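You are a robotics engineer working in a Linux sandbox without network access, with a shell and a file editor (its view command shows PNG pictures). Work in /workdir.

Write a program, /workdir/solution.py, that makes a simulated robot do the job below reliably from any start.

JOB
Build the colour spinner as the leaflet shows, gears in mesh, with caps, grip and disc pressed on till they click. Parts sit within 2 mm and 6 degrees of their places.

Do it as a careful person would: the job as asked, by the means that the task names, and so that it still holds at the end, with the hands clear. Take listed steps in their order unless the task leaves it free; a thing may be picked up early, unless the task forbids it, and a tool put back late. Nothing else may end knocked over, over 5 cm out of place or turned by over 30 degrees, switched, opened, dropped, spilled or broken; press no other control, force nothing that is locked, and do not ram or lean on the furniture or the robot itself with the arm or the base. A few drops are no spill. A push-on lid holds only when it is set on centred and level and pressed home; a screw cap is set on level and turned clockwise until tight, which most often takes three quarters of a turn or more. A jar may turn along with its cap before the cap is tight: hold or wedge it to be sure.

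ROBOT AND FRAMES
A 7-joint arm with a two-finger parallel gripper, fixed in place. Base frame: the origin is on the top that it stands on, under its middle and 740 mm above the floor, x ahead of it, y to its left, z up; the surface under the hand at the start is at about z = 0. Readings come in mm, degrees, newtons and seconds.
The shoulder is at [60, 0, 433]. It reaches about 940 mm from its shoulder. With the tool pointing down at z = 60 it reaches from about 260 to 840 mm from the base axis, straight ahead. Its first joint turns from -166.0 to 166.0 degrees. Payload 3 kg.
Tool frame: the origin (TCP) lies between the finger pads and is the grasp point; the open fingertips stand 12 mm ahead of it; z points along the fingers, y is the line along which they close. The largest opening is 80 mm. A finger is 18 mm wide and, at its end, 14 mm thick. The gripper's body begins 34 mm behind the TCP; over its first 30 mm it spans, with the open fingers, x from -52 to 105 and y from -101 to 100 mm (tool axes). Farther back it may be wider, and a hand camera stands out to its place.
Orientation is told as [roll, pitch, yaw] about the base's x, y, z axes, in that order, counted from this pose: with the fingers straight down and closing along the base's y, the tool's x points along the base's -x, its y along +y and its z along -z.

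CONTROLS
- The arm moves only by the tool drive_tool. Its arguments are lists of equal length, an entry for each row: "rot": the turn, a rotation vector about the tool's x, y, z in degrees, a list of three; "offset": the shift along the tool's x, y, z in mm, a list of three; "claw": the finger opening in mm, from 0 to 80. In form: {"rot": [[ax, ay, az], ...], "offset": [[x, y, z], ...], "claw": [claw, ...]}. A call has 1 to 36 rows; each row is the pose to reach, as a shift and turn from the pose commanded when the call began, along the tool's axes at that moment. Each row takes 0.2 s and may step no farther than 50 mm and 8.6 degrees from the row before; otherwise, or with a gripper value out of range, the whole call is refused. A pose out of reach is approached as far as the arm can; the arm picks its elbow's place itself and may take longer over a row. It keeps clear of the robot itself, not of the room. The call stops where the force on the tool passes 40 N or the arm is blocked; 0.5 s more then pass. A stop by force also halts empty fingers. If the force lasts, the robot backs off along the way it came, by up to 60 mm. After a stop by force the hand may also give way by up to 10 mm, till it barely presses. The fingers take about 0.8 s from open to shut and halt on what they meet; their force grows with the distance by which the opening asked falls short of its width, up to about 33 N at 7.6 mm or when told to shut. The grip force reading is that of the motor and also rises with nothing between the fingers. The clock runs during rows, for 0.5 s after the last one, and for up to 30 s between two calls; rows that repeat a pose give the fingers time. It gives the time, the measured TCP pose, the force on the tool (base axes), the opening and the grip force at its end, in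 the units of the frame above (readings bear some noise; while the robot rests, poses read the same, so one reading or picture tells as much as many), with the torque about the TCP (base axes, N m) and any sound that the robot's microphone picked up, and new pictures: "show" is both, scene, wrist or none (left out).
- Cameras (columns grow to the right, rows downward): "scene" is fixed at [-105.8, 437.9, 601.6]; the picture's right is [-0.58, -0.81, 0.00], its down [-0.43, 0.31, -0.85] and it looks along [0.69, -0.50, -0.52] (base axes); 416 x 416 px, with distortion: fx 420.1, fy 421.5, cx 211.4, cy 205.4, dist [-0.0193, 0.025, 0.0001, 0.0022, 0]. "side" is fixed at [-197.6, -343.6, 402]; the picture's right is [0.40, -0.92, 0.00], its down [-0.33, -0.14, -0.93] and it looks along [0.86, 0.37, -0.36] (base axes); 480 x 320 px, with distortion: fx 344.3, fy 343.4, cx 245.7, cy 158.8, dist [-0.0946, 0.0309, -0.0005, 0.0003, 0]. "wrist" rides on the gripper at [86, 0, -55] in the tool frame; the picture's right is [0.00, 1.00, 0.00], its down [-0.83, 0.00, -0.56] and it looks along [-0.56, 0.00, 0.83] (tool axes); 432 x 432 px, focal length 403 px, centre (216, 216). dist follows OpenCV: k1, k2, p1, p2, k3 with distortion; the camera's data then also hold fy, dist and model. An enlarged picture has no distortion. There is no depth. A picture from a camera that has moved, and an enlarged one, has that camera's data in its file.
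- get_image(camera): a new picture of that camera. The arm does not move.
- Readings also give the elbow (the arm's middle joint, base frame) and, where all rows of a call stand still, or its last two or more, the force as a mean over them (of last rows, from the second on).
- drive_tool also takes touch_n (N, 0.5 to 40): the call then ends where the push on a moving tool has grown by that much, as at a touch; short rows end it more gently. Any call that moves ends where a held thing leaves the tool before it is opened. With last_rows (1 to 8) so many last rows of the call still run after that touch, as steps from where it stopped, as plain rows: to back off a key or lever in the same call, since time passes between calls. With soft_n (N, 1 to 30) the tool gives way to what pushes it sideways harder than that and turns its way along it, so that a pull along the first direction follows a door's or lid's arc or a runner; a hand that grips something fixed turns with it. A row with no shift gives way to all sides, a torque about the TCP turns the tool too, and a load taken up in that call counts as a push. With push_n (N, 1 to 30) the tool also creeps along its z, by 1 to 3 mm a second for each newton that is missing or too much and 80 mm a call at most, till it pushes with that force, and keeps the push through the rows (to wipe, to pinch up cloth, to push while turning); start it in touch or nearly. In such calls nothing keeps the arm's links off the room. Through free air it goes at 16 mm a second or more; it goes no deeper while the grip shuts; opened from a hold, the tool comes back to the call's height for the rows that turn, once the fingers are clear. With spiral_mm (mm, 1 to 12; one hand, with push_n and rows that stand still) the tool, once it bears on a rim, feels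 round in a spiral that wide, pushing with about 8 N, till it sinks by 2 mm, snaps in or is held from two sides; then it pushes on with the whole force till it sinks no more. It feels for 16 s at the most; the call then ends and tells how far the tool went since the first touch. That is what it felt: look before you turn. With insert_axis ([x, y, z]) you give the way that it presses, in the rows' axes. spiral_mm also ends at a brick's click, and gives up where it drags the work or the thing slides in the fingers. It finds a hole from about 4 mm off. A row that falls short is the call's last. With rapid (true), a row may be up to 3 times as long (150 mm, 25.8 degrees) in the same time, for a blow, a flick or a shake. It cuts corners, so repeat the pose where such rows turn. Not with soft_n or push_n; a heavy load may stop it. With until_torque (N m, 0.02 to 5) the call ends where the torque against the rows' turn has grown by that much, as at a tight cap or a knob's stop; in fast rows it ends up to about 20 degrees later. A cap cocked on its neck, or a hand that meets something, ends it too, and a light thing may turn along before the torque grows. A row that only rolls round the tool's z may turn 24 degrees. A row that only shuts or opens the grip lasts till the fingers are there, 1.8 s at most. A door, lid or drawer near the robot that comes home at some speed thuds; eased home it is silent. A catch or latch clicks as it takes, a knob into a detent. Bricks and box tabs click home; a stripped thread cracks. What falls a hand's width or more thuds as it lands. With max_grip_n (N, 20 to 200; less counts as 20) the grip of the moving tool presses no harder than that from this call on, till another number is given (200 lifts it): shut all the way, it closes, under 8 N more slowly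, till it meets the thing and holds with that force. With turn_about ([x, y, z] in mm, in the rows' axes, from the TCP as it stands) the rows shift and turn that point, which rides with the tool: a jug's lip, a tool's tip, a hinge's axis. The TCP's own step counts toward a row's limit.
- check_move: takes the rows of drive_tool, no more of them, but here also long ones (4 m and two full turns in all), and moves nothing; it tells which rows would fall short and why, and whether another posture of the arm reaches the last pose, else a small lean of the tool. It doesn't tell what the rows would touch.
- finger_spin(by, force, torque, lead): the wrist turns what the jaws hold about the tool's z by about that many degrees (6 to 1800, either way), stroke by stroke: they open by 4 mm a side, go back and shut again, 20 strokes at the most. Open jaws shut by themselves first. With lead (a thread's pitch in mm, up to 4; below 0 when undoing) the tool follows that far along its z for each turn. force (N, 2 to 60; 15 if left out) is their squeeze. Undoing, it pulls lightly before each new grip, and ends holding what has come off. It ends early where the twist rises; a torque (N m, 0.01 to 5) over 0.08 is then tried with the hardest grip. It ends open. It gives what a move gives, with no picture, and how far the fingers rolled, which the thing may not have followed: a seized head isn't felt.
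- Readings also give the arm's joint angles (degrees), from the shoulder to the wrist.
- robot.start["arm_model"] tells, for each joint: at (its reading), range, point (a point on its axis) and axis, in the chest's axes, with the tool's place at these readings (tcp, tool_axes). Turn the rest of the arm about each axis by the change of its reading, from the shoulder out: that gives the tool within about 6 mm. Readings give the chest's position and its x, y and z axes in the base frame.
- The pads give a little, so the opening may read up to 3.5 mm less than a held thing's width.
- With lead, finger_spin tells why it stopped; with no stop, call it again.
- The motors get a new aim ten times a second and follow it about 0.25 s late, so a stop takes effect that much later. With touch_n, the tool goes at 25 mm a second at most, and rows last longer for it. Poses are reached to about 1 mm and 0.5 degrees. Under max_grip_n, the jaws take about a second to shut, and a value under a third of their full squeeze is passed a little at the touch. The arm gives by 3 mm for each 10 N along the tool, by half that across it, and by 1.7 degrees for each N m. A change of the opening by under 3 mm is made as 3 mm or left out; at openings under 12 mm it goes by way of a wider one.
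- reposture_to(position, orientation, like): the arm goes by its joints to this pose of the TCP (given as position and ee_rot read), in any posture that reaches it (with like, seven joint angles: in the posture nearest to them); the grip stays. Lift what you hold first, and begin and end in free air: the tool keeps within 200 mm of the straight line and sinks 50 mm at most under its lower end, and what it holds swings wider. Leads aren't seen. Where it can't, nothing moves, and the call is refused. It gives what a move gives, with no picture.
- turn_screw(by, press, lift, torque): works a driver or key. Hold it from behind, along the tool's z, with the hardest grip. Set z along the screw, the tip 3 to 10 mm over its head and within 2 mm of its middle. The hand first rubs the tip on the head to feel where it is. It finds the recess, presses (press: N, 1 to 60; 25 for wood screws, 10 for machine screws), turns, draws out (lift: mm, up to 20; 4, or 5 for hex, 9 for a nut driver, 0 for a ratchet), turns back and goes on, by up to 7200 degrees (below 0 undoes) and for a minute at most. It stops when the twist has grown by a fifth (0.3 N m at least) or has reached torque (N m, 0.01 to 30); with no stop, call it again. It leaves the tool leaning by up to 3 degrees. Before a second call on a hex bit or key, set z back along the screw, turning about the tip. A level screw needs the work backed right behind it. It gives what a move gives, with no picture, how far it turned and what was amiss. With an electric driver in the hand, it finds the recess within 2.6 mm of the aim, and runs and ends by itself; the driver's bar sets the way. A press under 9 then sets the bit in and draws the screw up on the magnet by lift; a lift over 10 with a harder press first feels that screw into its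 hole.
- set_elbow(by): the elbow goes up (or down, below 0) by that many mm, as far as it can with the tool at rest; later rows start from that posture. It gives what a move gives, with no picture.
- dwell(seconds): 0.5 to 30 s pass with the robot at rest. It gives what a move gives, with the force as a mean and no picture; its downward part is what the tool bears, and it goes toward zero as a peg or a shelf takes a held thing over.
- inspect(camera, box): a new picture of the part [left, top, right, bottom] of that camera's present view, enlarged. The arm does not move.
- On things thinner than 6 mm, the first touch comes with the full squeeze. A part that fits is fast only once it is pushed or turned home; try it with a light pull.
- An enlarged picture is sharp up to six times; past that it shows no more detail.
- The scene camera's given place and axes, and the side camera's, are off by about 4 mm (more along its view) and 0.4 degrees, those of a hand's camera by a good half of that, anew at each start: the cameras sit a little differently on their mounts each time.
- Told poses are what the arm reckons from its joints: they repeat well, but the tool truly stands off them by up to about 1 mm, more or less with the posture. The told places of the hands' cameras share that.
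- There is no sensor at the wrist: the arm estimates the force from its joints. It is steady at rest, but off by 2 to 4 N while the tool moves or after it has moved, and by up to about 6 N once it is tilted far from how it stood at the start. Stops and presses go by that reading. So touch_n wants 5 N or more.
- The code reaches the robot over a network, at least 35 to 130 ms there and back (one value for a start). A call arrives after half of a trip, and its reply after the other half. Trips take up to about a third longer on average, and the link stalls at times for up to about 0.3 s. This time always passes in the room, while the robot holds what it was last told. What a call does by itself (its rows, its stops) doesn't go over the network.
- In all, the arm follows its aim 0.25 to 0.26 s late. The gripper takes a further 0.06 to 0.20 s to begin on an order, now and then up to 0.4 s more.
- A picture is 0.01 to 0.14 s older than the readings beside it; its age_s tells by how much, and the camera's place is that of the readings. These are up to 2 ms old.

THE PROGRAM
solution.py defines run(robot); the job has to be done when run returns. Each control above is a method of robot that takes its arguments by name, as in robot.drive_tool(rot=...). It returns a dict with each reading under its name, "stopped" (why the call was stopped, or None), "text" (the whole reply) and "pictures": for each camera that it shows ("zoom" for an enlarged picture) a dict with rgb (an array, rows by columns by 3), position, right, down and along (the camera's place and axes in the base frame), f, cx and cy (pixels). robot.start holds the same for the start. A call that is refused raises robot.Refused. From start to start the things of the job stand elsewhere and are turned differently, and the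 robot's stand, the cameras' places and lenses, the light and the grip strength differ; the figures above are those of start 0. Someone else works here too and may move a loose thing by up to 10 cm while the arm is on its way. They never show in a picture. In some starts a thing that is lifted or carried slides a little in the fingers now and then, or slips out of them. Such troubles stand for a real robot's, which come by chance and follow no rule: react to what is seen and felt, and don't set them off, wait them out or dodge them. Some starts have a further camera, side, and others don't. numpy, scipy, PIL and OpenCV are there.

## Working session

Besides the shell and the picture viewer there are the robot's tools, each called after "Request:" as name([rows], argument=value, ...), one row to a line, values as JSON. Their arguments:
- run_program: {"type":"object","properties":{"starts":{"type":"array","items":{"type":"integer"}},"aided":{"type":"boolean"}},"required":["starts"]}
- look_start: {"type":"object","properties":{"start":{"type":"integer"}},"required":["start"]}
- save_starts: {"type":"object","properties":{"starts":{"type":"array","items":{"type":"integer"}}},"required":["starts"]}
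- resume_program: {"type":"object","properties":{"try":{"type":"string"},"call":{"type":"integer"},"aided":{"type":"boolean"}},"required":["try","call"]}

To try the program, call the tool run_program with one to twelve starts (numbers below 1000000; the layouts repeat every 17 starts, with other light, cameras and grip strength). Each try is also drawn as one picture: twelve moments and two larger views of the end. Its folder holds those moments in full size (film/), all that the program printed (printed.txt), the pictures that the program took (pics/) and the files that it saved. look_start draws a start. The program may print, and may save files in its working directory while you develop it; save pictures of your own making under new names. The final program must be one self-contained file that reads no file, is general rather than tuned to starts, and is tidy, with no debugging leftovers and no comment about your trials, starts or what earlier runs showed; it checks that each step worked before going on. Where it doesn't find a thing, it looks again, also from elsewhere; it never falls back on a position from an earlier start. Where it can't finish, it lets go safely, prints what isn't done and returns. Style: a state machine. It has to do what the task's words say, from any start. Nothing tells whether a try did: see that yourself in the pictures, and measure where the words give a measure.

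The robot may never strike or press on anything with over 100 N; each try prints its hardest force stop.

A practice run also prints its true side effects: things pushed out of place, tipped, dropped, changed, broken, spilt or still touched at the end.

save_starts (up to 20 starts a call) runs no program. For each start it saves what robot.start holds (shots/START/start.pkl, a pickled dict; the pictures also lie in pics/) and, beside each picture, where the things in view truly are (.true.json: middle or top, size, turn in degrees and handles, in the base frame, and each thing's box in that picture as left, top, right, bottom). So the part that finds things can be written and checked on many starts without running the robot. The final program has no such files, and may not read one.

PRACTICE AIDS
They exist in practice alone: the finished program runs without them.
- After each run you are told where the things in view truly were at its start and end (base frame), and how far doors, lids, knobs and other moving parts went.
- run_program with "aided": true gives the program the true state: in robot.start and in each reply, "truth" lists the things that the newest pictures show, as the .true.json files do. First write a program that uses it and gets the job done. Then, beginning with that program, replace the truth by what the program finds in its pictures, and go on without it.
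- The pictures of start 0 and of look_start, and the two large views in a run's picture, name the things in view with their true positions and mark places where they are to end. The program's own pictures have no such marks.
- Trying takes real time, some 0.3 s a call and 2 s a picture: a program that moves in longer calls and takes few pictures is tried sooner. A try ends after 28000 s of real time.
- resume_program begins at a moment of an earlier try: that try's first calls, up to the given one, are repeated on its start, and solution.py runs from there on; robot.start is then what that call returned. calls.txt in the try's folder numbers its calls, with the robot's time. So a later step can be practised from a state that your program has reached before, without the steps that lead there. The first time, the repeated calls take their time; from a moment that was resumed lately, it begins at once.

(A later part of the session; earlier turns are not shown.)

```bash
cd /workdir && cat src/a_core.py src/b_robot.py src/c_kit.py
```

```text
"""Builds the colour spinner: finds the kit with the wrist camera and fits its parts in the leaflet's order.

Lengths are in mm and angles in degrees. A pose is a 4 x 4 matrix. A part's frame has its origin in
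the middle of its foot and z along its bore. The plate's frame lies on the table under the plate's
middle, with x from axle A to axle D.
"""
from collections import Counter
from dataclasses import dataclass, replace
from enum import Enum, auto
from functools import lru_cache
from itertools import product

import cv2
import numpy as np
from scipy.optimize import least_squares
from scipy.spatial.transform import Rotation

X, Y, Z = np.eye(3)
DOWN = np.diag([-1.0, 1.0, -1.0])


# ---------------------------------------------------------------- geometry

def unit(v):
    return np.asarray(v, float) / np.linalg.norm(v)


def wrap(angle, period=360.0):
    return (angle + period / 2) % period - period / 2


def turn(vector):
    """The rotation matrix of a rotation vector."""
    return cv2.Rodrigues(np.radians(np.asarray(vector, float)))[0]


def turn_vector(matrix):
    return Rotation.from_matrix(matrix).as_rotvec(degrees=True)


def swing(a, b):
    """The rotation vector of the shortest turn that takes direction a to direction b."""
    normal = np.cross(a, b)
    size = np.linalg.norm(normal)
    return (normal / size if size > 1e-9 else X) * np.degrees(np.arctan2(size, np.dot(a, b)))


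def turn_between(a, b):
    """The angle by which two poses are turned against each other."""
    return float(np.degrees(np.arccos(np.clip((np.trace(a[:3, :3].T @ b[:3, :3]) - 1) / 2, -1, 1))))


def distance_between(a, b):
    return float(np.linalg.norm(a[:3, 3] - b[:3, 3]))


def heading(v):
    return float(np.degrees(np.arctan2(v[1], v[0])))


def pose(position=(0, 0, 0), axes=np.eye(3)):
    result = np.eye(4)
    result[:3, :3], result[:3, 3] = axes, position
    return result


def inverse(frame):
    return pose(-frame[:3, :3].T @ frame[:3, 3], frame[:3, :3].T)


def apply(frame, points):
    return np.asarray(points, float) @ frame[:3, :3].T + frame[:3, 3]


def shifted(frame, step):
    return pose(frame[:3, 3] + step, frame[:3, :3])


def gap(a, b):
    """The level distance between two points."""
    return float(np.hypot(a[0] - b[0], a[1] - b[1]))


def tool_axes(yaw, pitch=0.0):
    """Fingers down, turned by yaw; a positive pitch raises the camera's side of the hand."""
    return turn(Z * yaw) @ turn(Y * pitch) @ DOWN


def lean_and_yaw(axes):
    lean = swing(-Z, axes[:, 2])
    return lean, heading(-(turn(-lean) @ axes)[:, 0])


def ring(radius, z, count=48, x=0.0):
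    angles = np.arange(count) * 2 * np.pi / count
    return np.stack([x + radius * np.cos(angles), radius * np.sin(angles), np.full(count, float(z))], 1)


def box_skin(low, high, spacing):
    """Points on the faces of a box."""
    ticks = [np.linspace(a, b, int(np.ceil((b - a) / spacing)) + 1) for a, b in zip(low, high)]
    points = np.stack(np.meshgrid(*ticks), -1).reshape(-1, 3)
    return points[(np.isclose(points, low) | np.isclose(points, high)).any(1)]


class Solid:
    """A box or an upright cylinder about a pose, for distance checks."""

    def __init__(self, frame, half, round_=False):
        self.frame, self.half, self.round = frame, np.asarray(half, float), round_
        self.middle = frame[:3, 3]
        self.reach = float(np.linalg.norm(self.half))
        self.top = self.middle[2] + float(np.abs(frame[2, :3]) @ self.half)

    @staticmethod
    def box(frame, low, high):
        low, high = np.asarray(low, float), np.asarray(high, float)
        return Solid(frame @ pose((low + high) / 2), (high - low) / 2)

    @staticmethod
    def rod(frame, radius, bottom, top, x=0.0, y=0.0):
        return Solid(frame @ pose((x, y, (bottom + top) / 2)), (radius, radius, (top - bottom) / 2), True)

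    def distance(self, points):
        local = np.abs((points - self.middle) @ self.frame[:3, :3])
        if self.round:
            over = np.stack([np.hypot(local[..., 0], local[..., 1]), local[..., 2]], -1) - self.half[1:]
        else:
            over = local - self.half
        return np.linalg.norm(np.maximum(over, 0), axis=-1) + np.minimum(over.max(-1), 0)


def clearance(balls, solids, limit=30.0):
    """The least distance between balls (rows of x, y, z, radius) and solids, up to a limit."""
    middle = balls[:, :3].mean(0)
    spread = float((np.linalg.norm(balls[:, :3] - middle, axis=1) + balls[:, 3]).max())
    for solid in solids:
        if solid.distance(middle) - spread < limit:
            limit = min(limit, float((solid.distance(balls[:, :3]) - balls[:, 3]).min()))
    return limit


def as_balls(points, radius):
    return np.column_stack([points, np.full(len(points), float(radius))])


def moved_balls(frame, balls):
    return np.column_stack([apply(frame, balls[:, :3]), balls[:, 3]])


# ---------------------------------------------------------------- the robot

TIP = 12.0
OPEN = 80.0
ROW_SHIFT, ROW_TURN = 42.0, 7.5
JOINT_ROOM = np.array([10, 10, 10, 7, 50, 8, 14])
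CAMERA_MOUNT = pose((85.6, 0.0, -54.65), np.array([[0, 1, 0], [-0.8271, 0, -0.5621], [-0.5621, 0, 0.8271]]).T)
CAMERA_SLANT = 34.2
STAND = [Solid.box(np.eye(4), (-300, -131, 70), (150, 217, 102)),
         Solid.rod(np.eye(4), 105, 0, 100, 40),
         Solid.rod(np.eye(4), 85, 100, 500, 60)]


@lru_cache(maxsize=None)
def finger_balls(opening):
    pad = box_skin((-9, 0, -6), (9, 14, TIP), 2.3)
    pad[:, 2] = np.minimum(pad[:, 2], TIP + 7 - np.abs(pad[:, 0]))
    finger = np.vstack([as_balls(pad, 0), as_balls(box_skin((-10, 10, -34), (10, 26, -10), 4), 1)])
    finger[:, 1] += opening / 2
    return np.vstack([finger, finger * (1, -1, 1, 1)])


@lru_cache(maxsize=None)
def body_balls():
    """The gripper's body with the box on its back, the camera on its stalk and the flange."""
    body = box_skin((-19, -102, -108), (19, 104, -34), 9)
    body[:, 0] *= 1 + (-34 - body[:, 2]) / 150
    camera = apply(CAMERA_MOUNT, box_skin((-13, -14, -27), (13, 14, -3), 7))
    return np.vstack([as_balls(np.vstack([body, camera, box_skin((-52, -13, -84), (-29, 13, -47), 7)]), 3),
                      as_balls(np.linspace((30, 0, -95), (85, 0, -73), 7), 9),
                      [[0, 0, -140, 52], [0, -55, -135, 40]]])


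@lru_cache(maxsize=None)
def hand_balls(opening):
    return np.vstack([finger_balls(opening), body_balls()])


class Kinematics:
    """The arm's joint chain, to tell beforehand whether a pose lies well within reach."""

    def __init__(self, start):
        model, chest = start['arm_model'], np.array(start['chest position'])
        self.at = np.array(model['at'])
        self.low, self.high = np.array(model['range']).T
        self.points, self.axes = np.array(model['point']) + chest, np.array([unit(a) for a in model['axis']])
        self.tool = pose(np.array(model['tcp']) + chest, np.array(model['tool_axes']).T)
        self.shoulder = self.points[0]

    def chain(self, joints):
        frame, points, axes = np.eye(4), [], []
        for point, axis, change in zip(self.points, self.axes, joints - self.at):
            points.append(apply(frame, point))
            axes.append(frame[:3, :3] @ axis)
            rotation = turn(axis * change)
            frame = frame @ pose(point - rotation @ point, rotation)
        return frame @ self.tool, np.array(points), np.array(axes)

    def azimuth(self, position):
        return heading(position - self.shoulder)

    def easiest_yaw(self, frame):
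        return self.azimuth(frame[:3, 3]) - (self.low[6] + self.high[6]) / 2

    def unwound(self, frame):
        """The tool's lean and its yaw, the latter on the turn that the last joint can follow."""
        lean, yaw = lean_and_yaw(frame[:3, :3])
        middle = self.easiest_yaw(frame)
        return lean, middle + wrap(yaw - middle)

    def solve(self, frame, near=None):
        """Joint angles for a pose, or None: near the given ones, or else the plain posture, clear of all stops."""
        azimuth = self.azimuth(frame[:3, 3])
        if near is None:
            joints, room = np.array([azimuth, 30, 0, 125, 0, 30, azimuth - self.unwound(frame)[1]]), JOINT_ROOM
        else:
            joints, room = np.array(near), 0
        weights = np.array([1, 1, 0.25, 1, 0.7, 1, 1])
        for _ in range(30):
            tool, points, axes = self.chain(joints)
            error = np.r_[frame[:3, 3] - tool[:3, 3], 4 * turn_vector(frame[:3, :3] @ tool[:3, :3].T)]
            if np.abs(error).max() < 1:
                plain = abs(joints[2]) < 45 and gap(points[5], self.shoulder) > 160
                return joints if plain or near is not None else None
            jacobian = np.vstack([np.radians(np.cross(axes, tool[:3, 3] - points)).T, 4 * axes.T]) * weights
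            step = weights * (jacobian.T @ np.linalg.solve(jacobian @ jacobian.T + 0.02 * np.eye(6), error))
            joints = np.clip(joints + step * min(1, 25 / np.abs(step).max()), self.low + room, self.high - room)
        return None

    def sweep(self, corners):
        """The postures and poses, a row apart, that the arm passes as its joints go evenly through some postures."""
        postures = np.vstack([np.linspace(a, b, int(np.abs(b - a).max()) + 2) for a, b in zip(corners, corners[1:])])
        poses, rows = [self.chain(joints)[0] for joints in postures], [0]
        for index, frame in enumerate(poses):
            if distance_between(poses[rows[-1]], frame) > ROW_SHIFT or turn_between(poses[rows[-1]], frame) > ROW_TURN:
                rows.append(index - 1)
        rows = rows[1:] + [len(poses) - 1]
        return postures[rows], [poses[index] for index in rows]

    def arm_balls(self, joints):
        """The wrist and the forearm."""
        tool, points, axes = self.chain(joints)
        wrist = points[5]
        return np.vstack([as_balls(np.linspace(wrist, apply(tool, (0, 0, -215)), 3), 62),
                          as_balls(np.linspace(wrist, wrist - 300 * axes[4], 6), 70),
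                          as_balls(wrist + np.outer((-60, 60), axes[5]), 55)])


class Arm:
    """Moves the tool to poses of the base frame."""

    def __init__(self, robot):
        self.robot = robot
        self.kinematics = Kinematics(robot.start)
        self.claw = OPEN
        self.aim, self.clicks = None, 0
        self.offset, self.comparisons = np.zeros(3), 0
        self.take(robot.start, None)
        self.home_azimuth = heading(self.at[:3, 3])

    def take(self, reply, aim):
        """Takes in a reply, and keeps the estimate of the commanded pose close to the readings."""
        self.reply = reply
        axes = Rotation.from_euler('xyz', reply['ee_rot'], degrees=True).as_matrix() @ DOWN
        self.at = pose(reply['position'] + self.offset, axes)
        self.joints, self.opening, self.stopped = reply['joint angles'], reply['opening'], reply['stopped']
        sounds = [line for line in reply['text'].splitlines() if line.startswith('heard')]
        self.clicks += any('snap' in sound or 'click' in sound for sound in sounds)
        self.arrived = aim is not None and not self.stopped and self.is_near(aim, 2.5, 1.3)
        if self.arrived:
            error = turn_vector(self.at[:3, :3] @ aim[:3, :3].T)
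            self.aim = pose(aim[:3, 3] + 0.25 * (self.at - aim)[:3, 3], turn(0.25 * error) @ aim[:3, :3])
        else:
            self.aim = self.at
        return self.arrived

    def compare(self, camera):
        """Learns by how much the readings stand off the places told for the wrist camera."""
        self.comparisons += 1
        change = (camera @ inverse(CAMERA_MOUNT) - self.at)[:3, 3] / self.comparisons
        self.offset, self.at, self.aim = self.offset + change, shifted(self.at, change), shifted(self.aim, change)

    def make_up(self, share):
        """Lets the next move make up for a share of the last one's level error."""
        self.aim = shifted(self.aim, share * (self.at - self.aim)[:3, 3] * (1, 1, 0))

    def is_near(self, frame, distance, angle):
        return distance_between(self.at, frame) < distance and turn_between(self.at, frame) < angle

    def rows(self, poses):
        steps, turns = [inverse(self.aim) @ frame for frame in poses], [np.zeros(3)]
        for step in steps:
            vector = turn_vector(step[:3, :3])
            long_way = vector * (1 - 360 / max(np.linalg.norm(vector), 1e-9))
            turns.append(min(vector, long_way, key=lambda way: np.linalg.norm(way - turns[-1])))
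        return dict(rot=[vector.tolist() for vector in turns[1:]],
                    offset=[step[:3, 3].tolist() for step in steps], claw=[float(self.claw)] * len(steps))

    def follow(self, poses, **options):
        for first in range(0, len(poses), 23):
            batch = poses[first:first + 23]
            if not self.take(self.robot.drive_tool(**self.rows(batch), **options), batch[-1]):
                break
        return self.arrived

    def line(self, start, goal, step=ROW_SHIFT):
        shift, twist = (goal - start)[:3, 3], turn_vector(goal[:3, :3] @ start[:3, :3].T)
        count = int(np.ceil(max(np.linalg.norm(shift) / step, np.linalg.norm(twist) / ROW_TURN, 1e-6)))
        return [pose(start[:3, 3] + shift * share, turn(twist * share) @ start[:3, :3])
                for share in np.arange(1, count + 1) / count]

    def arc(self, start, goal):
        """Poses from start to goal that keep round the shoulder and turn the way that the wrist can."""
        shoulder = self.kinematics.shoulder

        def values(frame):
            lean, yaw = self.kinematics.unwound(frame)
            return np.r_[gap(frame[:3, 3], shoulder), self.kinematics.azimuth(frame[:3, 3]), frame[2, 3], yaw, lean]

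        first, last = values(start), values(goal)
        change = last - first
        length = np.linalg.norm([change[0], np.radians(change[1]) * max(first[0], last[0]), change[2]])
        count = int(np.ceil(max(length / ROW_SHIFT, (abs(change[3]) + np.linalg.norm(change[4:])) / ROW_TURN, 1e-6)))
        return [pose(shoulder * (1, 1, 0) + turn(Z * v[1]) @ (v[0], 0, v[2]), turn(v[4:]) @ tool_axes(v[3]))
                for v in np.linspace(first, last, count + 1)[1:]]

    def move(self, *goals, step=ROW_SHIFT, **options):
        """Goes in straight lines through the goals."""
        poses = []
        for goal in goals:
            poses += self.line(poses[-1] if poses else self.aim, goal, step)
        return self.follow(poses, **options)

    def can_follow(self, poses):
        poses = poses[::-1][::int(np.ceil(len(poses) / 36))][::-1]
        return 'would fall short' not in self.robot.check_move(**self.rows(poses))['text']

    def set_claw(self, opening):
        self.claw = opening
        return self.follow([self.aim] * 2)

    def press(self, force, **options):
        """Pushes straight down with a force."""
        down = (-self.aim[2, :3]).tolist()
        self.take(self.robot.drive_tool(**self.rows([self.aim] * 10), push_n=force, insert_axis=down, **options), None)

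    def ease(self):
        """Takes most of a downward push off, by the way that the arm has given."""
        self.move(shifted(self.aim, Z * 0.3 * max(self.reply['contact_force'][2], 0)), step=5)

    def raise_elbow(self):
        """Keeps the elbow from wandering off to the side."""
        if abs(self.joints[2]) > 20:
            self.take(self.robot.set_elbow(by=150), self.aim)

    def rest(self, seconds=0.5):
        return self.take(self.robot.dwell(seconds=seconds), self.aim)


# ---------------------------------------------------------------- the kit, in the plate's frame

TABLE = (np.array([-900.0, -900.0, -50.0]), np.array([900.0, 900.0, 0.0]))
BOARD = (np.array([-330.0, -140.0, 0.0]), np.array([330.0, 60.0, 12.0]))
# Parts are not pushed beyond these bounds, which keep them off the table's edges.
SAFE_GROUND = (np.array([-320.0, -170.0]), np.array([320.0, 130.0]))
PLATE = (np.array([-85.0, -38.0, 12.0]), np.array([85.0, 38.0, 22.0]))
BOARD_TOP, PLATE_TOP = BOARD[1][2], PLATE[1][2]
AXLES = {'A': (-51.68, 61.6), 'B': (-17.23, 59.0), 'C': (17.23, 69.0), 'D': (51.68, 79.0)}
PEGS = [(-260, 10), (-160, 10), (160, 10), (260, 10), (-235, -95), (-180, -95), (-110, -95), (195, -95)]
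# The white bar and the letters A to D on the plate: middle, half size and area.
MARKS = [((-78.9, 0.0), (4.0, 20.5), 328.0), ((-51.85, -32.35), (4.5, 4.5), 45.0), ((-17.55, -32.05), (4.5, 4.5), 52.0),
         ((16.6, -32.05), (4.5, 4.5), 33.0), ((51.35, -32.05), (4.5, 4.5), 44.0)]
PLATE_DARKNESS = 0.55
CRANK_RADIUS = 17.3
LEAFLET_WIDTH, LEAFLET_LENGTH, LEAFLET_LEAN = 420.0, 300.0, 27.0


@dataclass(frozen=True)
class Tier:
    """A round section of a part. Teeth are their count, tip radius and phase; a taper is its width and length."""
    bottom: float
    top: float
    radius: float
    teeth: tuple = None
    taper: tuple = (0.25, 0.25)
    x: float = 0.0

    @property
    def outer(self):
        return self.teeth[1] if self.teeth else self.radius


@dataclass
class Piece:
    """A convex piece of a part. Its level orders the drawing; a flat piece faces up (1) or down (-1)."""
    corners: np.ndarray
    level: float
    facing: int = 0
    hole: bool = False


class Shape:
    """A part's form: convex pieces for drawing its outline, and rods and balls for distance checks.

    The pads may hold it between the two heights of held_at. Lying, it has the tilt and middle height of lies.
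    """

    def __init__(self, tiers, held_at, through=False, rings=(), bore=3.2, lies=None):
        self.tiers, self.held_at, self.lies = tiers, held_at, lies
        self.height = max(tier.top for tier in tiers)
        self.radius = max(tier.outer for tier in tiers)
        self.middle = Z * self.height / 2
        self.grasp_point = Z * max(held_at[1] - 7, np.mean(held_at))
        self.size = float(np.hypot(self.radius, self.height / 2))
        self.weight_height = np.average([(tier.bottom + tier.top) / 2 for tier in tiers],
                                        weights=[(tier.top - tier.bottom) * tier.radius ** 2 for tier in tiers])
        self.reversible = through and len(tiers) == 1
        self.cranked = any(tier.x for tier in tiers)
        counts = [tier.teeth[0] for tier in tiers if tier.teeth]
        self.pitch = 360 / max(counts) if counts else None
        self.period = 360 if self.cranked or not counts else 360 / np.gcd.reduce(counts)
        face = max(tier.top for tier in tiers if not tier.x)
        self.pieces = [piece for tier in tiers for piece in self.pieces_of(tier)]
        self.pieces += [Piece(ring(radius, face), face + 1 / radius, 1) for radius in rings]
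        self.pieces.append(Piece(ring(bore, 0.8), -1, -1, True))
        if through:
            self.pieces.append(Piece(ring(bore, face - 1), face + 1, 1, True))
        self.balls = as_balls(np.vstack([ring(tier.outer, z, 24, tier.x) for tier in tiers
                                         for z in np.linspace(tier.bottom, tier.top, 3)]), 0)

    @staticmethod
    def pieces_of(tier):
        level = (tier.bottom + tier.top) / 2
        face = ring(tier.radius - tier.taper[0], tier.top, x=tier.x)
        foot = ring(tier.radius - 0.25, tier.bottom, x=tier.x)
        wall = [ring(tier.radius, z, x=tier.x) for z in (tier.bottom + 0.25, tier.top - tier.taper[1])]
        pieces = [Piece(np.vstack([face, foot] + wall), level),
                  Piece(face, level + 0.05, 1), Piece(foot, level - 0.05, -1)]
        if tier.teeth:
            count, tip, phase = tier.teeth
            tooth = [(radius, side * width, z) for radius, width in ((tier.radius, 1.3), (tip, 0.3))
                     for side in (-1, 1) for z in (tier.bottom + width, tier.top - width)]
            tooth = np.array(tooth + [(tier.radius, 0, tier.bottom), (tier.radius, 0, tier.top)])
            pieces += [Piece(tooth @ turn(Z * (phase + 360 * n / count)).T, level) for n in range(count)]
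        return pieces

    def held_tier(self):
        return next(tier for tier in self.tiers if tier.top >= self.held_at[1])

    def solids(self, frame):
        return [Solid.rod(frame, tier.outer, tier.bottom, tier.top, tier.x) for tier in self.tiers]


def spacer(length):
    return Shape([Tier(0, length, 7.95)], (max(2, length - 11), length), True, (4.0,), lies=(90, 8))


SHARP = (0.0, 0.0)
WHEEL = Tier(0, 8.1, 21.05, (24, 25.7, 7.5), SHARP)
SMALL_TEETH = (10, 11.7, 0.0)
PINION = Shape([Tier(0, 7.8, 15.1), Tier(7.8, 19.2, 7.4, SMALL_TEETH, SHARP), Tier(19.2, 43.3, 7.2),
                Tier(43.3, 51, 4.8, taper=(0.6, 0.6))], (24, 43), lies=(102, 11))
DOUBLE_GEAR = Shape([WHEEL, Tier(8.1, 19.1, 7.4, SMALL_TEETH, SHARP)], (10, 19), True, (4.1,))
CRANK_GEAR = Shape([WHEEL, Tier(8.1, 19.3, 9), Tier(8.1, 9.6, 4.25, x=CRANK_RADIUS),
                    Tier(9.6, 25.1, 2.95, taper=(0.9, 0.9), x=CRANK_RADIUS)], (10, 19), True, (4.1,))
CAP = Shape([Tier(0, 12.6, 6.9, taper=(0.3, 1.1))], (2, 12), lies=(90, 7))
GRIP = Shape([Tier(0, 22.7, 7.25, taper=(1.0, 2.8))], (2, 20), lies=(90, 7.5))
DISC = Shape([Tier(0, 10.9, 26.1)], (2, 10.9), rings=(23.9, 4.1), bore=5.3)


@dataclass(frozen=True)
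class Kind:
    """A kind of part. Its colour is a hue and a least saturation of log(red / green), log(blue / green), or a word."""
    name: str
    shape: Shape
    colour: object
    count: int = 1


WHITE_PINION = Kind('tall pinion', PINION, 'white')
SHORT_SPACER = Kind('short spacer', spacer(10), (221, 0.55))
MEDIUM_SPACER = Kind('medium spacer', spacer(20), (-52, 0.7))
LONG_SPACER = Kind('long spacer', spacer(30), (57, 0.35))
BLUE_GEAR = Kind('blue gear', DOUBLE_GEAR, (130, 0.3))
YELLOW_GEAR = Kind('yellow gear', DOUBLE_GEAR, (-80, 0.75))
RED_GEAR = Kind('crank gear', CRANK_GEAR, (-7, 0.35))
GOLD_CAP = Kind('axle cap', CAP, (-80, 0.65), 3)
BLACK_GRIP = Kind('crank grip', GRIP, 'black')
COLOUR_DISC = Kind('colour disc', DISC, 'rainbow')
AXLE_TIP = Kind('axle tip', Shape([Tier(0, 0.9, 3.0, taper=(0.9, 0.9))], (0, 0.9)), 'white')
KINDS = [COLOUR_DISC, BLUE_GEAR, YELLOW_GEAR, RED_GEAR, WHITE_PINION, LONG_SPACER, SHORT_SPACER, MEDIUM_SPACER,
         BLACK_GRIP, GOLD_CAP]


@dataclass(frozen=True)
class Step:
    """A step of the leaflet: the part, its axle, the height of its foot, and the part that it meshes or joins with."""
    kind: Kind
    axle: str
    height: float
    mate: Kind = None
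    clicks: bool = False

    @property
    def meshes(self):
        return bool(self.mate) and not self.clicks

    def __str__(self):
        return f'{self.kind.name} on ' + (f'the {self.mate.name}' if self.mate and self.clicks else f'axle {self.axle}')


STEPS = [Step(WHITE_PINION, 'A', 22),
         Step(SHORT_SPACER, 'B', 22), Step(BLUE_GEAR, 'B', 32, WHITE_PINION),
         Step(MEDIUM_SPACER, 'C', 22), Step(YELLOW_GEAR, 'C', 42, BLUE_GEAR),
         Step(LONG_SPACER, 'D', 22), Step(RED_GEAR, 'D', 52, YELLOW_GEAR),
         Step(GOLD_CAP, 'B', 52, clicks=True),
         Step(GOLD_CAP, 'C', 61.7, clicks=True),
         Step(GOLD_CAP, 'D', 71.7, clicks=True),
         Step(BLACK_GRIP, 'D', 63.2, RED_GEAR, clicks=True),
         Step(COLOUR_DISC, 'A', 66, WHITE_PINION, clicks=True)]
```

```bash
cd /workdir && cat src/d_view.py src/e_fit.py src/f_spot.py
```

```text
# ---------------------------------------------------------------- pictures

def blurred(image, sigma):
    return cv2.GaussianBlur(image, (0, 0), sigma)


def sample(image, pixels, outside=None):
    pixels = pixels.astype(np.float32)
    border = dict(borderMode=cv2.BORDER_REPLICATE) if outside is None else dict(borderValue=(outside,) * 3)
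    return cv2.remap(image, pixels[..., 0], pixels[..., 1], cv2.INTER_LINEAR, **border)


def grid(frame, low, high, spacing, z):
    """Points on a level of a frame, as the rows (y) and columns (x) of a picture."""
    xs, ys = np.meshgrid(*[np.arange(a, b + spacing / 2, spacing) for a, b in zip(low, high)])
    return apply(frame, np.stack([xs, ys, np.full_like(xs, z)], -1))


class Camera:
    """What is learnt about the wrist camera: its true seat on its mount and its colour balance."""

    def __init__(self):
        self.seat = np.eye(4)
        self.gains = np.ones(3, np.float32)


class View:
    """A picture of the wrist camera."""

    def __init__(self, picture, camera):
        left, _, right = np.linalg.svd(np.stack([picture[key] for key in ('right', 'down', 'along')], 1))
        self.told = pose(picture['position'], left @ right)
        self.camera, self.raw = camera, picture['rgb'].astype(np.float32)
        self.f, self.centre = picture['f'], np.array([picture['cx'], picture['cy']]) - 0.5
        self.size = np.array(self.raw.shape[1::-1])

    @property
    def frame(self):
        return self.told @ self.camera.seat

    @property
    def eye(self):
        return self.frame[:3, 3]

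    @property
    def rgb(self):
        return self.raw * self.camera.gains

    def project(self, points):
        local = apply(inverse(self.frame), points)
        return self.centre + self.f * local[..., :2] / np.maximum(local[..., 2:], 1)

    def ray(self, pixels):
        return np.insert((np.asarray(pixels, float) - self.centre) / self.f, 2, 1, -1) @ self.frame[:3, :3].T

    def ground(self, pixels, z):
        ray = self.ray(pixels)
        return self.eye + ray * (z - self.eye[2]) / np.minimum(ray[..., 2:], -0.05)

    def scale(self, point):
        """Pixels per mm at a point."""
        return self.f / apply(inverse(self.frame), point)[2]

    def shows(self, pixels, margin=0):
        return ((pixels >= margin) & (pixels <= self.size - 1 - margin)).all(-1)

    def hidden(self, points, solids):
        """Which points lie behind one of the solids."""
        points = np.asarray(points, float)
        result = np.zeros(len(points), bool)
        ways = self.eye - points
        lengths = np.linalg.norm(ways, axis=1, keepdims=True)
        ways /= lengths
        for solid in solids:
            along = ((solid.middle - points) * ways).sum(1)
            near = ~result & (np.linalg.norm(points + along[:, None] * ways - solid.middle, axis=1) < solid.reach)
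            first, last = (np.clip(along[near] + side * solid.reach, 1.0, lengths[near, 0]) for side in (-1, 1))
            steps = np.linspace(first, last, 31).T[..., None] * ways[near, None]
            result[near] = solid.distance(points[near, None] + steps).min(1, initial=1) < 0
        return result


def likeness(rgb, colour, grey=100.0):
    """How much each pixel looks like a part of that colour: above 0 where it does. Grey is the board's brightness."""
    logs = np.log((rgb + 8) / np.float32(grey + 8))
    red, blue = logs[..., 0] - logs[..., 1], logs[..., 2] - logs[..., 1]
    tint = 2 * np.maximum(np.hypot(red, blue) - 0.12, 0)
    if colour == 'white':
        return logs[..., 2] - tint
    if colour == 'black':
        return -logs.max(-1) - tint - 0.3
    if colour == 'rainbow':
        return logs.max(-1)
    hue, least = colour
    cos, sin = np.cos(np.radians(hue)), np.sin(np.radians(hue))
    along, across = red * cos + blue * sin, np.abs(blue * cos - red * sin)
    return np.clip(along - least - 3 * np.maximum(across - 0.15 * along, 0), -0.5, 0.5)


# ---------------------------------------------------------------- the plate

def find_plate(view):
    """The plate's frame by its dark top and white marks, and how well they match (up to 1)."""
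    spacing = 2.0
    points = grid(np.eye(4), (-96, -48), (96, 48), spacing / 4, 0)[..., :2]
    template = np.where((np.abs(points) < PLATE[1][:2]).all(-1), 0.0, 0.3)
    for middle, half, area in MARKS:
        template[(np.abs(points - middle) < half).all(-1)] = 1.2 * area / (4 * half[0] * half[1])
    template = cv2.resize(template.astype(np.float32), (97, 49), interpolation=cv2.INTER_AREA)
    bright = blurred(np.log(view.rgb.min(-1) + 8), 0.8)
    centre = view.ground(view.size / 2, PLATE_TOP) * (1, 1, 0)
    best = (0.0, None)
    for yaw in np.arange(0, 360, 3):
        points = grid(pose(centre, turn(Z * yaw)), (-340, -340), (340, 340), spacing, PLATE_TOP)
        pixels = view.project(points)
        scores = cv2.matchTemplate(sample(bright, pixels), template, cv2.TM_CCOEFF_NORMED)
        rows, columns = scores.shape
        inside = view.shows(pixels)
        scores *= inside[24:24 + rows, 4:4 + columns] & inside[24:24 + rows, 92:92 + columns]
        _, score, _, (column, row) = cv2.minMaxLoc(scores)
        if score > best[0]:
            best = (score, pose(points[row + 24, column + 48] * (1, 1, 0), turn(Z * yaw)))
    return best


def see_marks(view, plate, slack, blockers=()):
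    """The marks that the picture shows whole near where they should be: their places on the plate, and their pixels."""
    bright = np.log(view.rgb.min(-1) + 8)
    found = []
    for middle, half, area in MARKS:
        middle, reach = np.array(middle), np.array(half) + slack + 1
        points = grid(plate, middle - reach, middle + reach, 0.2, PLATE_TOP)
        pixels = view.project(points)
        patch = np.exp(sample(bright, pixels))
        low, high = np.percentile(patch, (20, 99.5))
        count, labels, stats, _ = cv2.connectedComponentsWithStats((patch > (low + high) / 2).astype(np.uint8))
        if count < 2 or high < 1.4 * low:
            continue
        misfits = np.abs(np.log(stats[1:, 4] * 0.04 / area))
        blob = labels == 1 + misfits.argmin()
        cut = blob[[0, -1]].any() or blob[:, [0, -1]].any()
        whole = not cut and view.shows(pixels[blob], 2).all() and not view.hidden(points[blob][::20], blockers).any()
        if whole and misfits.min() < (0.08 if area > 100 else 0.3):
            found.append((np.r_[middle, PLATE_TOP], view.project(points[blob].mean(0))))
    return found


def adjust(sightings, plate, camera=None):
    """The plate's frame that best explains the marks seen, and the misfit. Given the camera, its seat is found too."""
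    def residuals(values):
        frame = plate @ pose(values[:3], turn(Z * values[3]))
        if camera:
            camera.seat = pose(values[4:7], turn(values[7:]))
        errors = [(view.project(apply(frame, place)) - pixel) / view.scale(frame[:3, 3])
                  for view, marks in sightings for place, pixel in marks]
        priors = [frame[2, 3] / 1.0, *(values[4:7] / 2.5), *(values[7:] / 0.3)] if camera else [values[2] / 0.02]
        return np.r_[np.ravel(errors) / 0.3, priors]

    solution = least_squares(residuals, np.zeros(10 if camera else 4), loss='soft_l1')
    misfit = 0.3 * float(np.percentile(np.abs(residuals(solution.x)[:-7 if camera else -1]), 80))
    return plate @ pose(solution.x[:3], turn(Z * solution.x[3])), misfit


def board_grey(view, plate):
    """The colour of the board as the picture has it."""
    pixels = view.project(grid(plate, BOARD[0][:2] + 8, BOARD[1][:2] - 8, 4, BOARD_TOP))
    return np.median(sample(view.raw, pixels)[view.shows(pixels)], axis=0)


# ---------------------------------------------------------------- fitting a part's outline to a picture

INNER, OUTER, HOLE = range(3)
CHANCE = 0.25
GOOD_FIT, SURE_FIT = 0.45, 0.58


@dataclass
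class Outline:
    """Points of a part's visible edges, their outward normals in the picture, and the sorts of these edges."""
    points: np.ndarray
    normals: np.ndarray
    sorts: np.ndarray


@dataclass
class Fit:
    """A fitted pose. Quality is the mean evidence on its outline; merit also grows with the outline's length."""
    frame: np.ndarray
    quality: float = 0.0
    merit: float = 0.0


def best_of(fits):
    return max(fits, key=lambda fit: fit.merit)


def spun(frame, angle):
    return frame @ pose(axes=turn(Z * angle))


def outline(shape, frame, view, density, blockers=()):
    """The edges that a part at this pose shows, with so many points to a length of its size."""
    eye = apply(inverse(frame), view.eye)
    pieces = [piece for piece in shape.pieces if piece.facing * unit(eye - piece.corners[0])[2] >= 0.15 * piece.hole]
    pieces.sort(key=lambda piece: (-abs(eye[2] - piece.level), -gap(piece.corners.mean(0), eye)))
    middle = apply(frame, shape.middle)
    centre, zoom = view.project(middle), 150 / (shape.size * view.scale(middle))
    corners = np.vstack([piece.corners for piece in pieces])
    pixels = (view.project(apply(frame, corners)) - centre) * zoom + 200
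    canvas = np.zeros((400, 400), np.uint8)
    segments, first = [], 0
    for number, piece in enumerate(pieces, 1):
        last = first + len(piece.corners)
        hull = first + cv2.convexHull(pixels[first:last].astype(np.float32), returnPoints=False)[:, 0]
        cv2.fillConvexPoly(canvas, np.round(pixels[hull] * 16).astype(np.int32), number, shift=4)
        segments += [(start, end, number, piece.hole) for start, end in zip(hull, np.roll(hull, -1))]
        first = last
    segments = np.array(segments)
    lengths = np.linalg.norm(pixels[segments[:, 1]] - pixels[segments[:, 0]], axis=1) + 1e-9
    marks = np.arange(0.5, lengths.sum() - 0.5, 150 / density)
    chosen = np.searchsorted(np.cumsum(lengths), marks)
    starts, ends, owners, holes = segments[chosen].T
    share = ((marks - np.cumsum(lengths)[chosen]) / lengths[chosen] + 1)[:, None]
    points, spots = [values[starts] * (1 - share) + values[ends] * share for values in (corners, pixels)]
    normals = (pixels[ends] - pixels[starts])[:, ::-1] * (1, -1) / lengths[chosen, None]

    def drawn(offset):
        columns, rows = np.clip(np.round(spots + offset * normals), 0, 399).astype(int).T
        return canvas[rows, columns]

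    keep = (drawn(-1.5) <= owners) & (drawn(2.5) < owners) & view.shows((spots - 200) / zoom + centre, 4)
    keep[keep] = ~view.hidden(apply(frame, points[keep]), blockers)
    sorts = np.where(holes, HOLE, np.where(drawn(2.5), INNER, OUTER))
    return Outline(points[keep], normals[keep], sorts[keep])


def slopes(view, kind, sigma):
    """The steps across and down the picture: of its three channels, as shares, and of its likeness to the part."""
    sigma, rgb = max(sigma, 0.8), view.rgb
    layers = np.dstack([blurred(rgb, sigma), 2 * blurred(likeness(blurred(rgb, sigma), kind.colour), 2 * sigma)])
    levels = np.dstack([blurred(rgb, 6 * sigma) + 12, np.ones_like(rgb[..., 0])])
    return [cv2.Sobel(layers, -1, *order, scale=2.5 * np.hypot(sigma, 1.3) / 8) / levels for order in ((1, 0), (0, 1))]


def evidence(across, down, normals, sorts):
    """Evidence for edges, and the steps across them.

    A silhouette has the part's colour on its inside, and a hole is darker than its rim.
    """
    cos, sin = normals[..., :1], normals[..., 1:]
    normal, along = across * cos + down * sin, down * cos - across * sin
    step = np.linalg.norm(normal[..., :3], axis=-1)
    edge = np.maximum(step - 0.8 * np.linalg.norm(along[..., :3], axis=-1), 0)
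    edge /= edge + 0.12
    signed = normal / (np.abs(normal) + np.abs(along) + 0.12)
    return np.choose(sorts, [0.8 * edge, edge * (0.55 - 0.55 * signed[..., 3]), signed[..., :3].mean(-1)]), step


class Fitter:
    """Fits one kind of part, expected within slack mm of a spot, to a picture."""

    def __init__(self, view, kind, spot, slack, blockers=()):
        self.view, self.shape, self.blockers = view, kind.shape, blockers
        self.scale = view.scale(spot)
        self.slopes = slopes(view, kind, 0.12 * self.scale)
        cell = max(0.3, kind.shape.size / 45)
        self.stride, self.span = cell * self.scale, int(slack / cell) + 1
        ticks = [np.arange(-self.span, size / self.stride + self.span + 1) * self.stride for size in view.size]
        cells = np.stack(np.meshgrid(*ticks), -1)
        across, down = [sample(layer, cells, 0) for layer in slopes(view, kind, self.stride)]
        maps = np.array([[evidence(across, down, normal[:2], sort)[0] for normal in ring(1, 0, 16)]
                         for sort in (INNER, OUTER, HOLE)], np.float32)
        self.windows = np.lib.stride_tricks.sliding_window_view(maps, (2 * self.span + 1,) * 2, (2, 3))

    def slide(self, guess):
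        """Slides the outline of a guessed pose over the picture, at the same height, to where it fits best."""
        line = outline(self.shape, guess, self.view, 9, self.blockers)
        if len(line.points) < 12:
            return Fit(guess)
        columns, rows = np.round(self.view.project(apply(guess, line.points)) / self.stride).astype(int).T
        ways = np.round(np.arctan2(line.normals[:, 1], line.normals[:, 0]) * 8 / np.pi).astype(int) % 16
        _, quality, _, cell = cv2.minMaxLoc(self.windows[line.sorts, ways, rows, columns].mean(0))
        middle = apply(guess, self.shape.middle)
        moved = self.view.ground(self.view.project(middle) + (np.array(cell) - self.span) * self.stride, middle[2])
        return Fit(shifted(guess, moved - middle), quality, (quality - CHANCE) * len(line.points))

    def profile(self, frame, line, offsets):
        pixels = self.view.project(apply(frame, line.points))[:, None] + offsets[:, None] * line.normals[:, None]
        across, down = [sample(layer, pixels, 0) for layer in self.slopes]
        return evidence(across, down, line.normals[:, None], line.sorts[:, None])

    def score(self, frame):
        line = outline(self.shape, frame, self.view, 25, self.blockers)
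        if len(line.points) < 30:
            return Fit(frame)
        quality = float(self.profile(frame, line, np.array([-0.08, 0, 0.08]) * self.scale)[0].max(1).mean())
        return Fit(frame, quality, (quality - CHANCE) * len(line.points))

    def grain(self, frame):
        """How well the shading on the wall of a lying part runs along its axis, from -1 to 1."""
        axis, middle = frame[:3, 2], apply(frame, self.shape.middle)
        side = unit(np.cross(axis, self.view.eye - middle))
        wall = ring(self.shape.radius, 0, 36)[4:15, :2] @ np.array([side, np.cross(side, axis)])
        stations = np.outer(np.linspace(-0.3, 0.3, 7) * self.shape.height, axis)
        pixels = self.view.project(middle + wall[:, None] + stations)
        cos, sin = unit(self.view.project(middle + axis) - self.view.project(middle))
        across, down = [sample(layer, pixels, 0)[..., :3] for layer in self.slopes]
        lengthwise, crosswise = np.abs(across * cos + down * sin).mean(), np.abs(down * cos - across * sin).mean()
        return float((crosswise - lengthwise) / (crosswise + lengthwise + 0.02))

    def refine(self, first, freedom, axes):
        """Settles a pose on the nearest edges. Freedom holds the likely shifts and turns along the axes."""
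        middle = apply(first, self.shape.middle)
        spread = np.r_[freedom, 10.0 if self.shape.pitch else 1e-3]

        def posed(values):
            values = values * spread
            rotation = turn(axes @ values[3:6]) @ first[:3, :3] @ turn(Z * values[6])
            return pose(middle + axes @ values[:3] - rotation @ self.shape.middle, rotation)

        values = np.zeros(7)
        for reach in (1.2, 0.8, 0.5, 0.35, 0.25):
            line = outline(self.shape, posed(values), self.view, 25, self.blockers)
            if len(line.points) < 30:
                return Fit(first)
            offsets = np.linspace(-reach, reach, 25)
            strength, step = self.profile(posed(values), line, offsets * self.scale)
            strength *= (step >= np.roll(step, 1, 1)) & (step > np.roll(step, -1, 1)) & (np.abs(offsets) < reach)
            peak = (strength * (1 - 0.4 * (offsets / reach) ** 2)).argmax(1)
            weights = np.maximum(strength[np.arange(len(peak)), peak], 0) * 2800 / len(peak)
            pixels = [self.view.project(apply(posed(values + 1e-3 * step), line.points)) for step in np.eye(8, 7)]
            rates = ((pixels[:7] - pixels[7]) * line.normals).sum(-1) / (1e-3 * self.scale)
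            change = np.zeros(7)
            for width in (reach, reach / 2, reach / 3):
                trusted = rates * weights / (1 + ((offsets[peak] - change @ rates) / width) ** 2)
                change = np.linalg.solve(trusted @ rates.T + np.eye(7), trusted @ offsets[peak] - values)
            values += change
        return self.score(posed(values))

    def fit(self, guesses, freedom, axes=np.eye(3), slide=True, any_spin=True):
        """The best fit near any of the guessed poses, with the turn of its teeth."""
        pitch, period = self.shape.pitch, self.shape.period
        if pitch:
            guesses = [spun(guess, pitch * share) for guess in guesses for share in (0, 1 / 3, -1 / 3)]
        starts = sorted(((self.slide(guess), guess) for guess in guesses), key=lambda start: -start[0].merit)[:3]
        best = best_of(self.refine(fit.frame if slide else guess, freedom, axes) for fit, guess in starts)
        if any_spin and pitch and period > pitch and best.merit > 0:
            best = best_of(self.score(spun(best.frame, angle)) for angle in np.arange(0, period, pitch))
            best = self.refine(best.frame, freedom, axes)
        return best


def centred(shape, middle, axes):
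    return pose(middle - axes @ shape.middle, axes)


def fit_loose(view, kind, spot, bench, slack, blockers=(), last_axis=Z):
    """Fits a part that rests on the board or the table, upright or otherwise, near the ray through a spot."""
    shape, fitter, freedom = kind.shape, Fitter(view, kind, spot, slack, blockers), (5, 5, 0.15, 0.3, 0.3, 10)

    def lying_merit(fit):
        return fit.merit * (1 + 0.2 * fitter.grain(fit.frame) + 0.04 * fit.frame[:3, 2] @ last_axis)

    attitudes = [([np.eye(3)], shape.height / 2, 1.0), ([turn(X * 180)], shape.height / 2, 0.75)]
    if shape.lies:
        attitudes.append(([turn(Z * yaw) @ turn(Y * shape.lies[0]) for yaw in range(0, 360, 15)], shape.lies[1], 1.0))
    fits = [Fit(centred(shape, spot, np.eye(3)))]
    for (turns, height, odds), level in product(attitudes, bench.board[2, 3] + np.array([0, BOARD_TOP, PLATE_TOP])):
        middle = view.ground(view.project(spot), level + height)
        if bench.support(middle, -slack - 5) <= level <= bench.support(middle, slack + 5):
            fit = fitter.fit([centred(shape, middle, axes) for axes in turns], freedom)
            if len(turns) > 1 and len(shape.tiers) == 1:
                middle, axes = apply(fit.frame, shape.middle), fit.frame[:3, :3]
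                others = [fitter.refine(centred(shape, middle, turn(Z * yaw) @ axes), freedom, np.eye(3))
                          for yaw in (90, 180, 270)]
                fit = max([fit] + others, key=lying_merit)
            middle = apply(fit.frame, shape.middle)
            rests = bench.support(middle, -4) <= level <= bench.support(middle, 4)
            fits.append(Fit(fit.frame, fit.quality, fit.merit * odds * (1.0 if rests else 0.7)))
    best = best_of(fits)
    if shape.pitch or best.quality < GOOD_FIT:
        for first in sorted(fits, key=lambda fit: -fit.merit)[:2]:
            middle, axes = apply(first.frame, shape.middle), first.frame[:3, :3]
            leans = [turn(way * lean) @ axes for way in ring(1, 0, 8) for lean in (12, 24)] + [axes]
            fit = fitter.fit([centred(shape, middle, lean) for lean in leans], (5, 5, 4, 6, 6, 10))
            fits.append(Fit(fit.frame, fit.quality, fit.merit * (0.85 if fit.frame[2, 2] > -0.7 else 0.6)))
    return best_of(fits)


# ---------------------------------------------------------------- spotting things from above

def spot_parts(view, bench, kinds, blockers):
    """Places where a patch stands out like one of the kinds of parts, as (contrast, kind, place)."""
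    spacing, border = 1.5, 40
    points = grid(bench.board, (-500, -260), (500, 300), spacing, BOARD_TOP)
    pixels = view.project(points)
    rgb, grey = sample(view.rgb, pixels), board_grey(view, bench.board)[1]
    on_plate = np.any([(np.abs(apply(inverse(bench.plate), view.ground(pixels, z))[..., :2]) < PLATE[1][:2] + 4).all(-1)
                       for z in (BOARD_TOP, PLATE_TOP)], axis=0)
    inner = (slice(border, -border),) * 2
    spots = []
    for kind in kinds:
        shape = kind.shape
        core = 0.7 * shape.radius if shape.lies is None else min(0.6 * shape.radius, 6)
        if kind.colour == 'rainbow':
            hues = np.log(rgb + 8) - np.log(rgb + 8).mean(-1, keepdims=True)
            contrast = (patch_mean(np.linalg.norm(hues, axis=-1), core / spacing)
                        - np.linalg.norm(patch_mean(hues, core / spacing), axis=-1) - 0.1)
        else:
            shade = np.float32(PLATE_DARKNESS) * (on_plate & (kind is BLACK_GRIP))
            middle = patch_mean(likeness(rgb, kind.colour, grey) - shade, core / spacing)
            offsets = np.round(ring((shape.size + core + 3) / spacing, 0, 12)[:, :2]).astype(int)
            round_about = np.sort([np.roll(middle, offset, (0, 1)) for offset in offsets], 0)
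            contrast = np.minimum(middle - round_about[-4], middle + 0.25)
        contrast = blurred(contrast * view.shows(pixels, 3), 1.5)
        peaks = contrast == cv2.dilate(contrast, np.ones((int(2 * shape.size / spacing),) * 2))
        for row, column in np.argwhere((peaks & (contrast > 0.2))[inner]) + border:
            place = view.ground(pixels[row, column], bench.support(points[row, column]) + 0.6 * shape.height)
            if not view.hidden([place, view.ground(pixels[row, column], place[2] / 2)], blockers).any():
                spots.append((float(contrast[row, column]), kind, place))
    return spots


def patch_mean(image, radius):
    patch = cv2.getStructuringElement(cv2.MORPH_ELLIPSE, (2 * round(radius) + 1,) * 2).astype(np.float32)
    return cv2.filter2D(image, -1, patch / patch.sum())


def find_leaflet(view, plate):
    """The frame of the leaflet's lower edge, with y away from the plate, and how much of that edge was seen."""
    spacing, half = 2.0, int(LEAFLET_WIDTH / 4)
    paper = np.clip(4 * likeness(view.rgb, 'white', board_grey(view, plate)[1]), -1, 1)
    template = np.zeros((10, 2 * half + 21), np.float32)
    template[:5, 10:-10], template[6:9, 10:-10], template[6:9, :9], template[6:9, -9:] = -1 / 5, 1 / 3, -1 / 3, -1 / 3
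    best = (0.0, None)
    for yaw in np.arange(-30, 30.1, 1.0):
        frame = plate @ pose((0, 180, 0), turn(Z * yaw))
        points = grid(frame, (-500, -120), (500, 120), spacing, 0)
        scores = cv2.matchTemplate(sample(paper, view.project(points), 0), template, cv2.TM_CCORR)
        _, score, _, (column, row) = cv2.minMaxLoc(scores / (4 * half))
        if score > best[0]:
            best = (score, pose(points[row + 5, column + half + 10], frame[:3, :3]))
    return best
```

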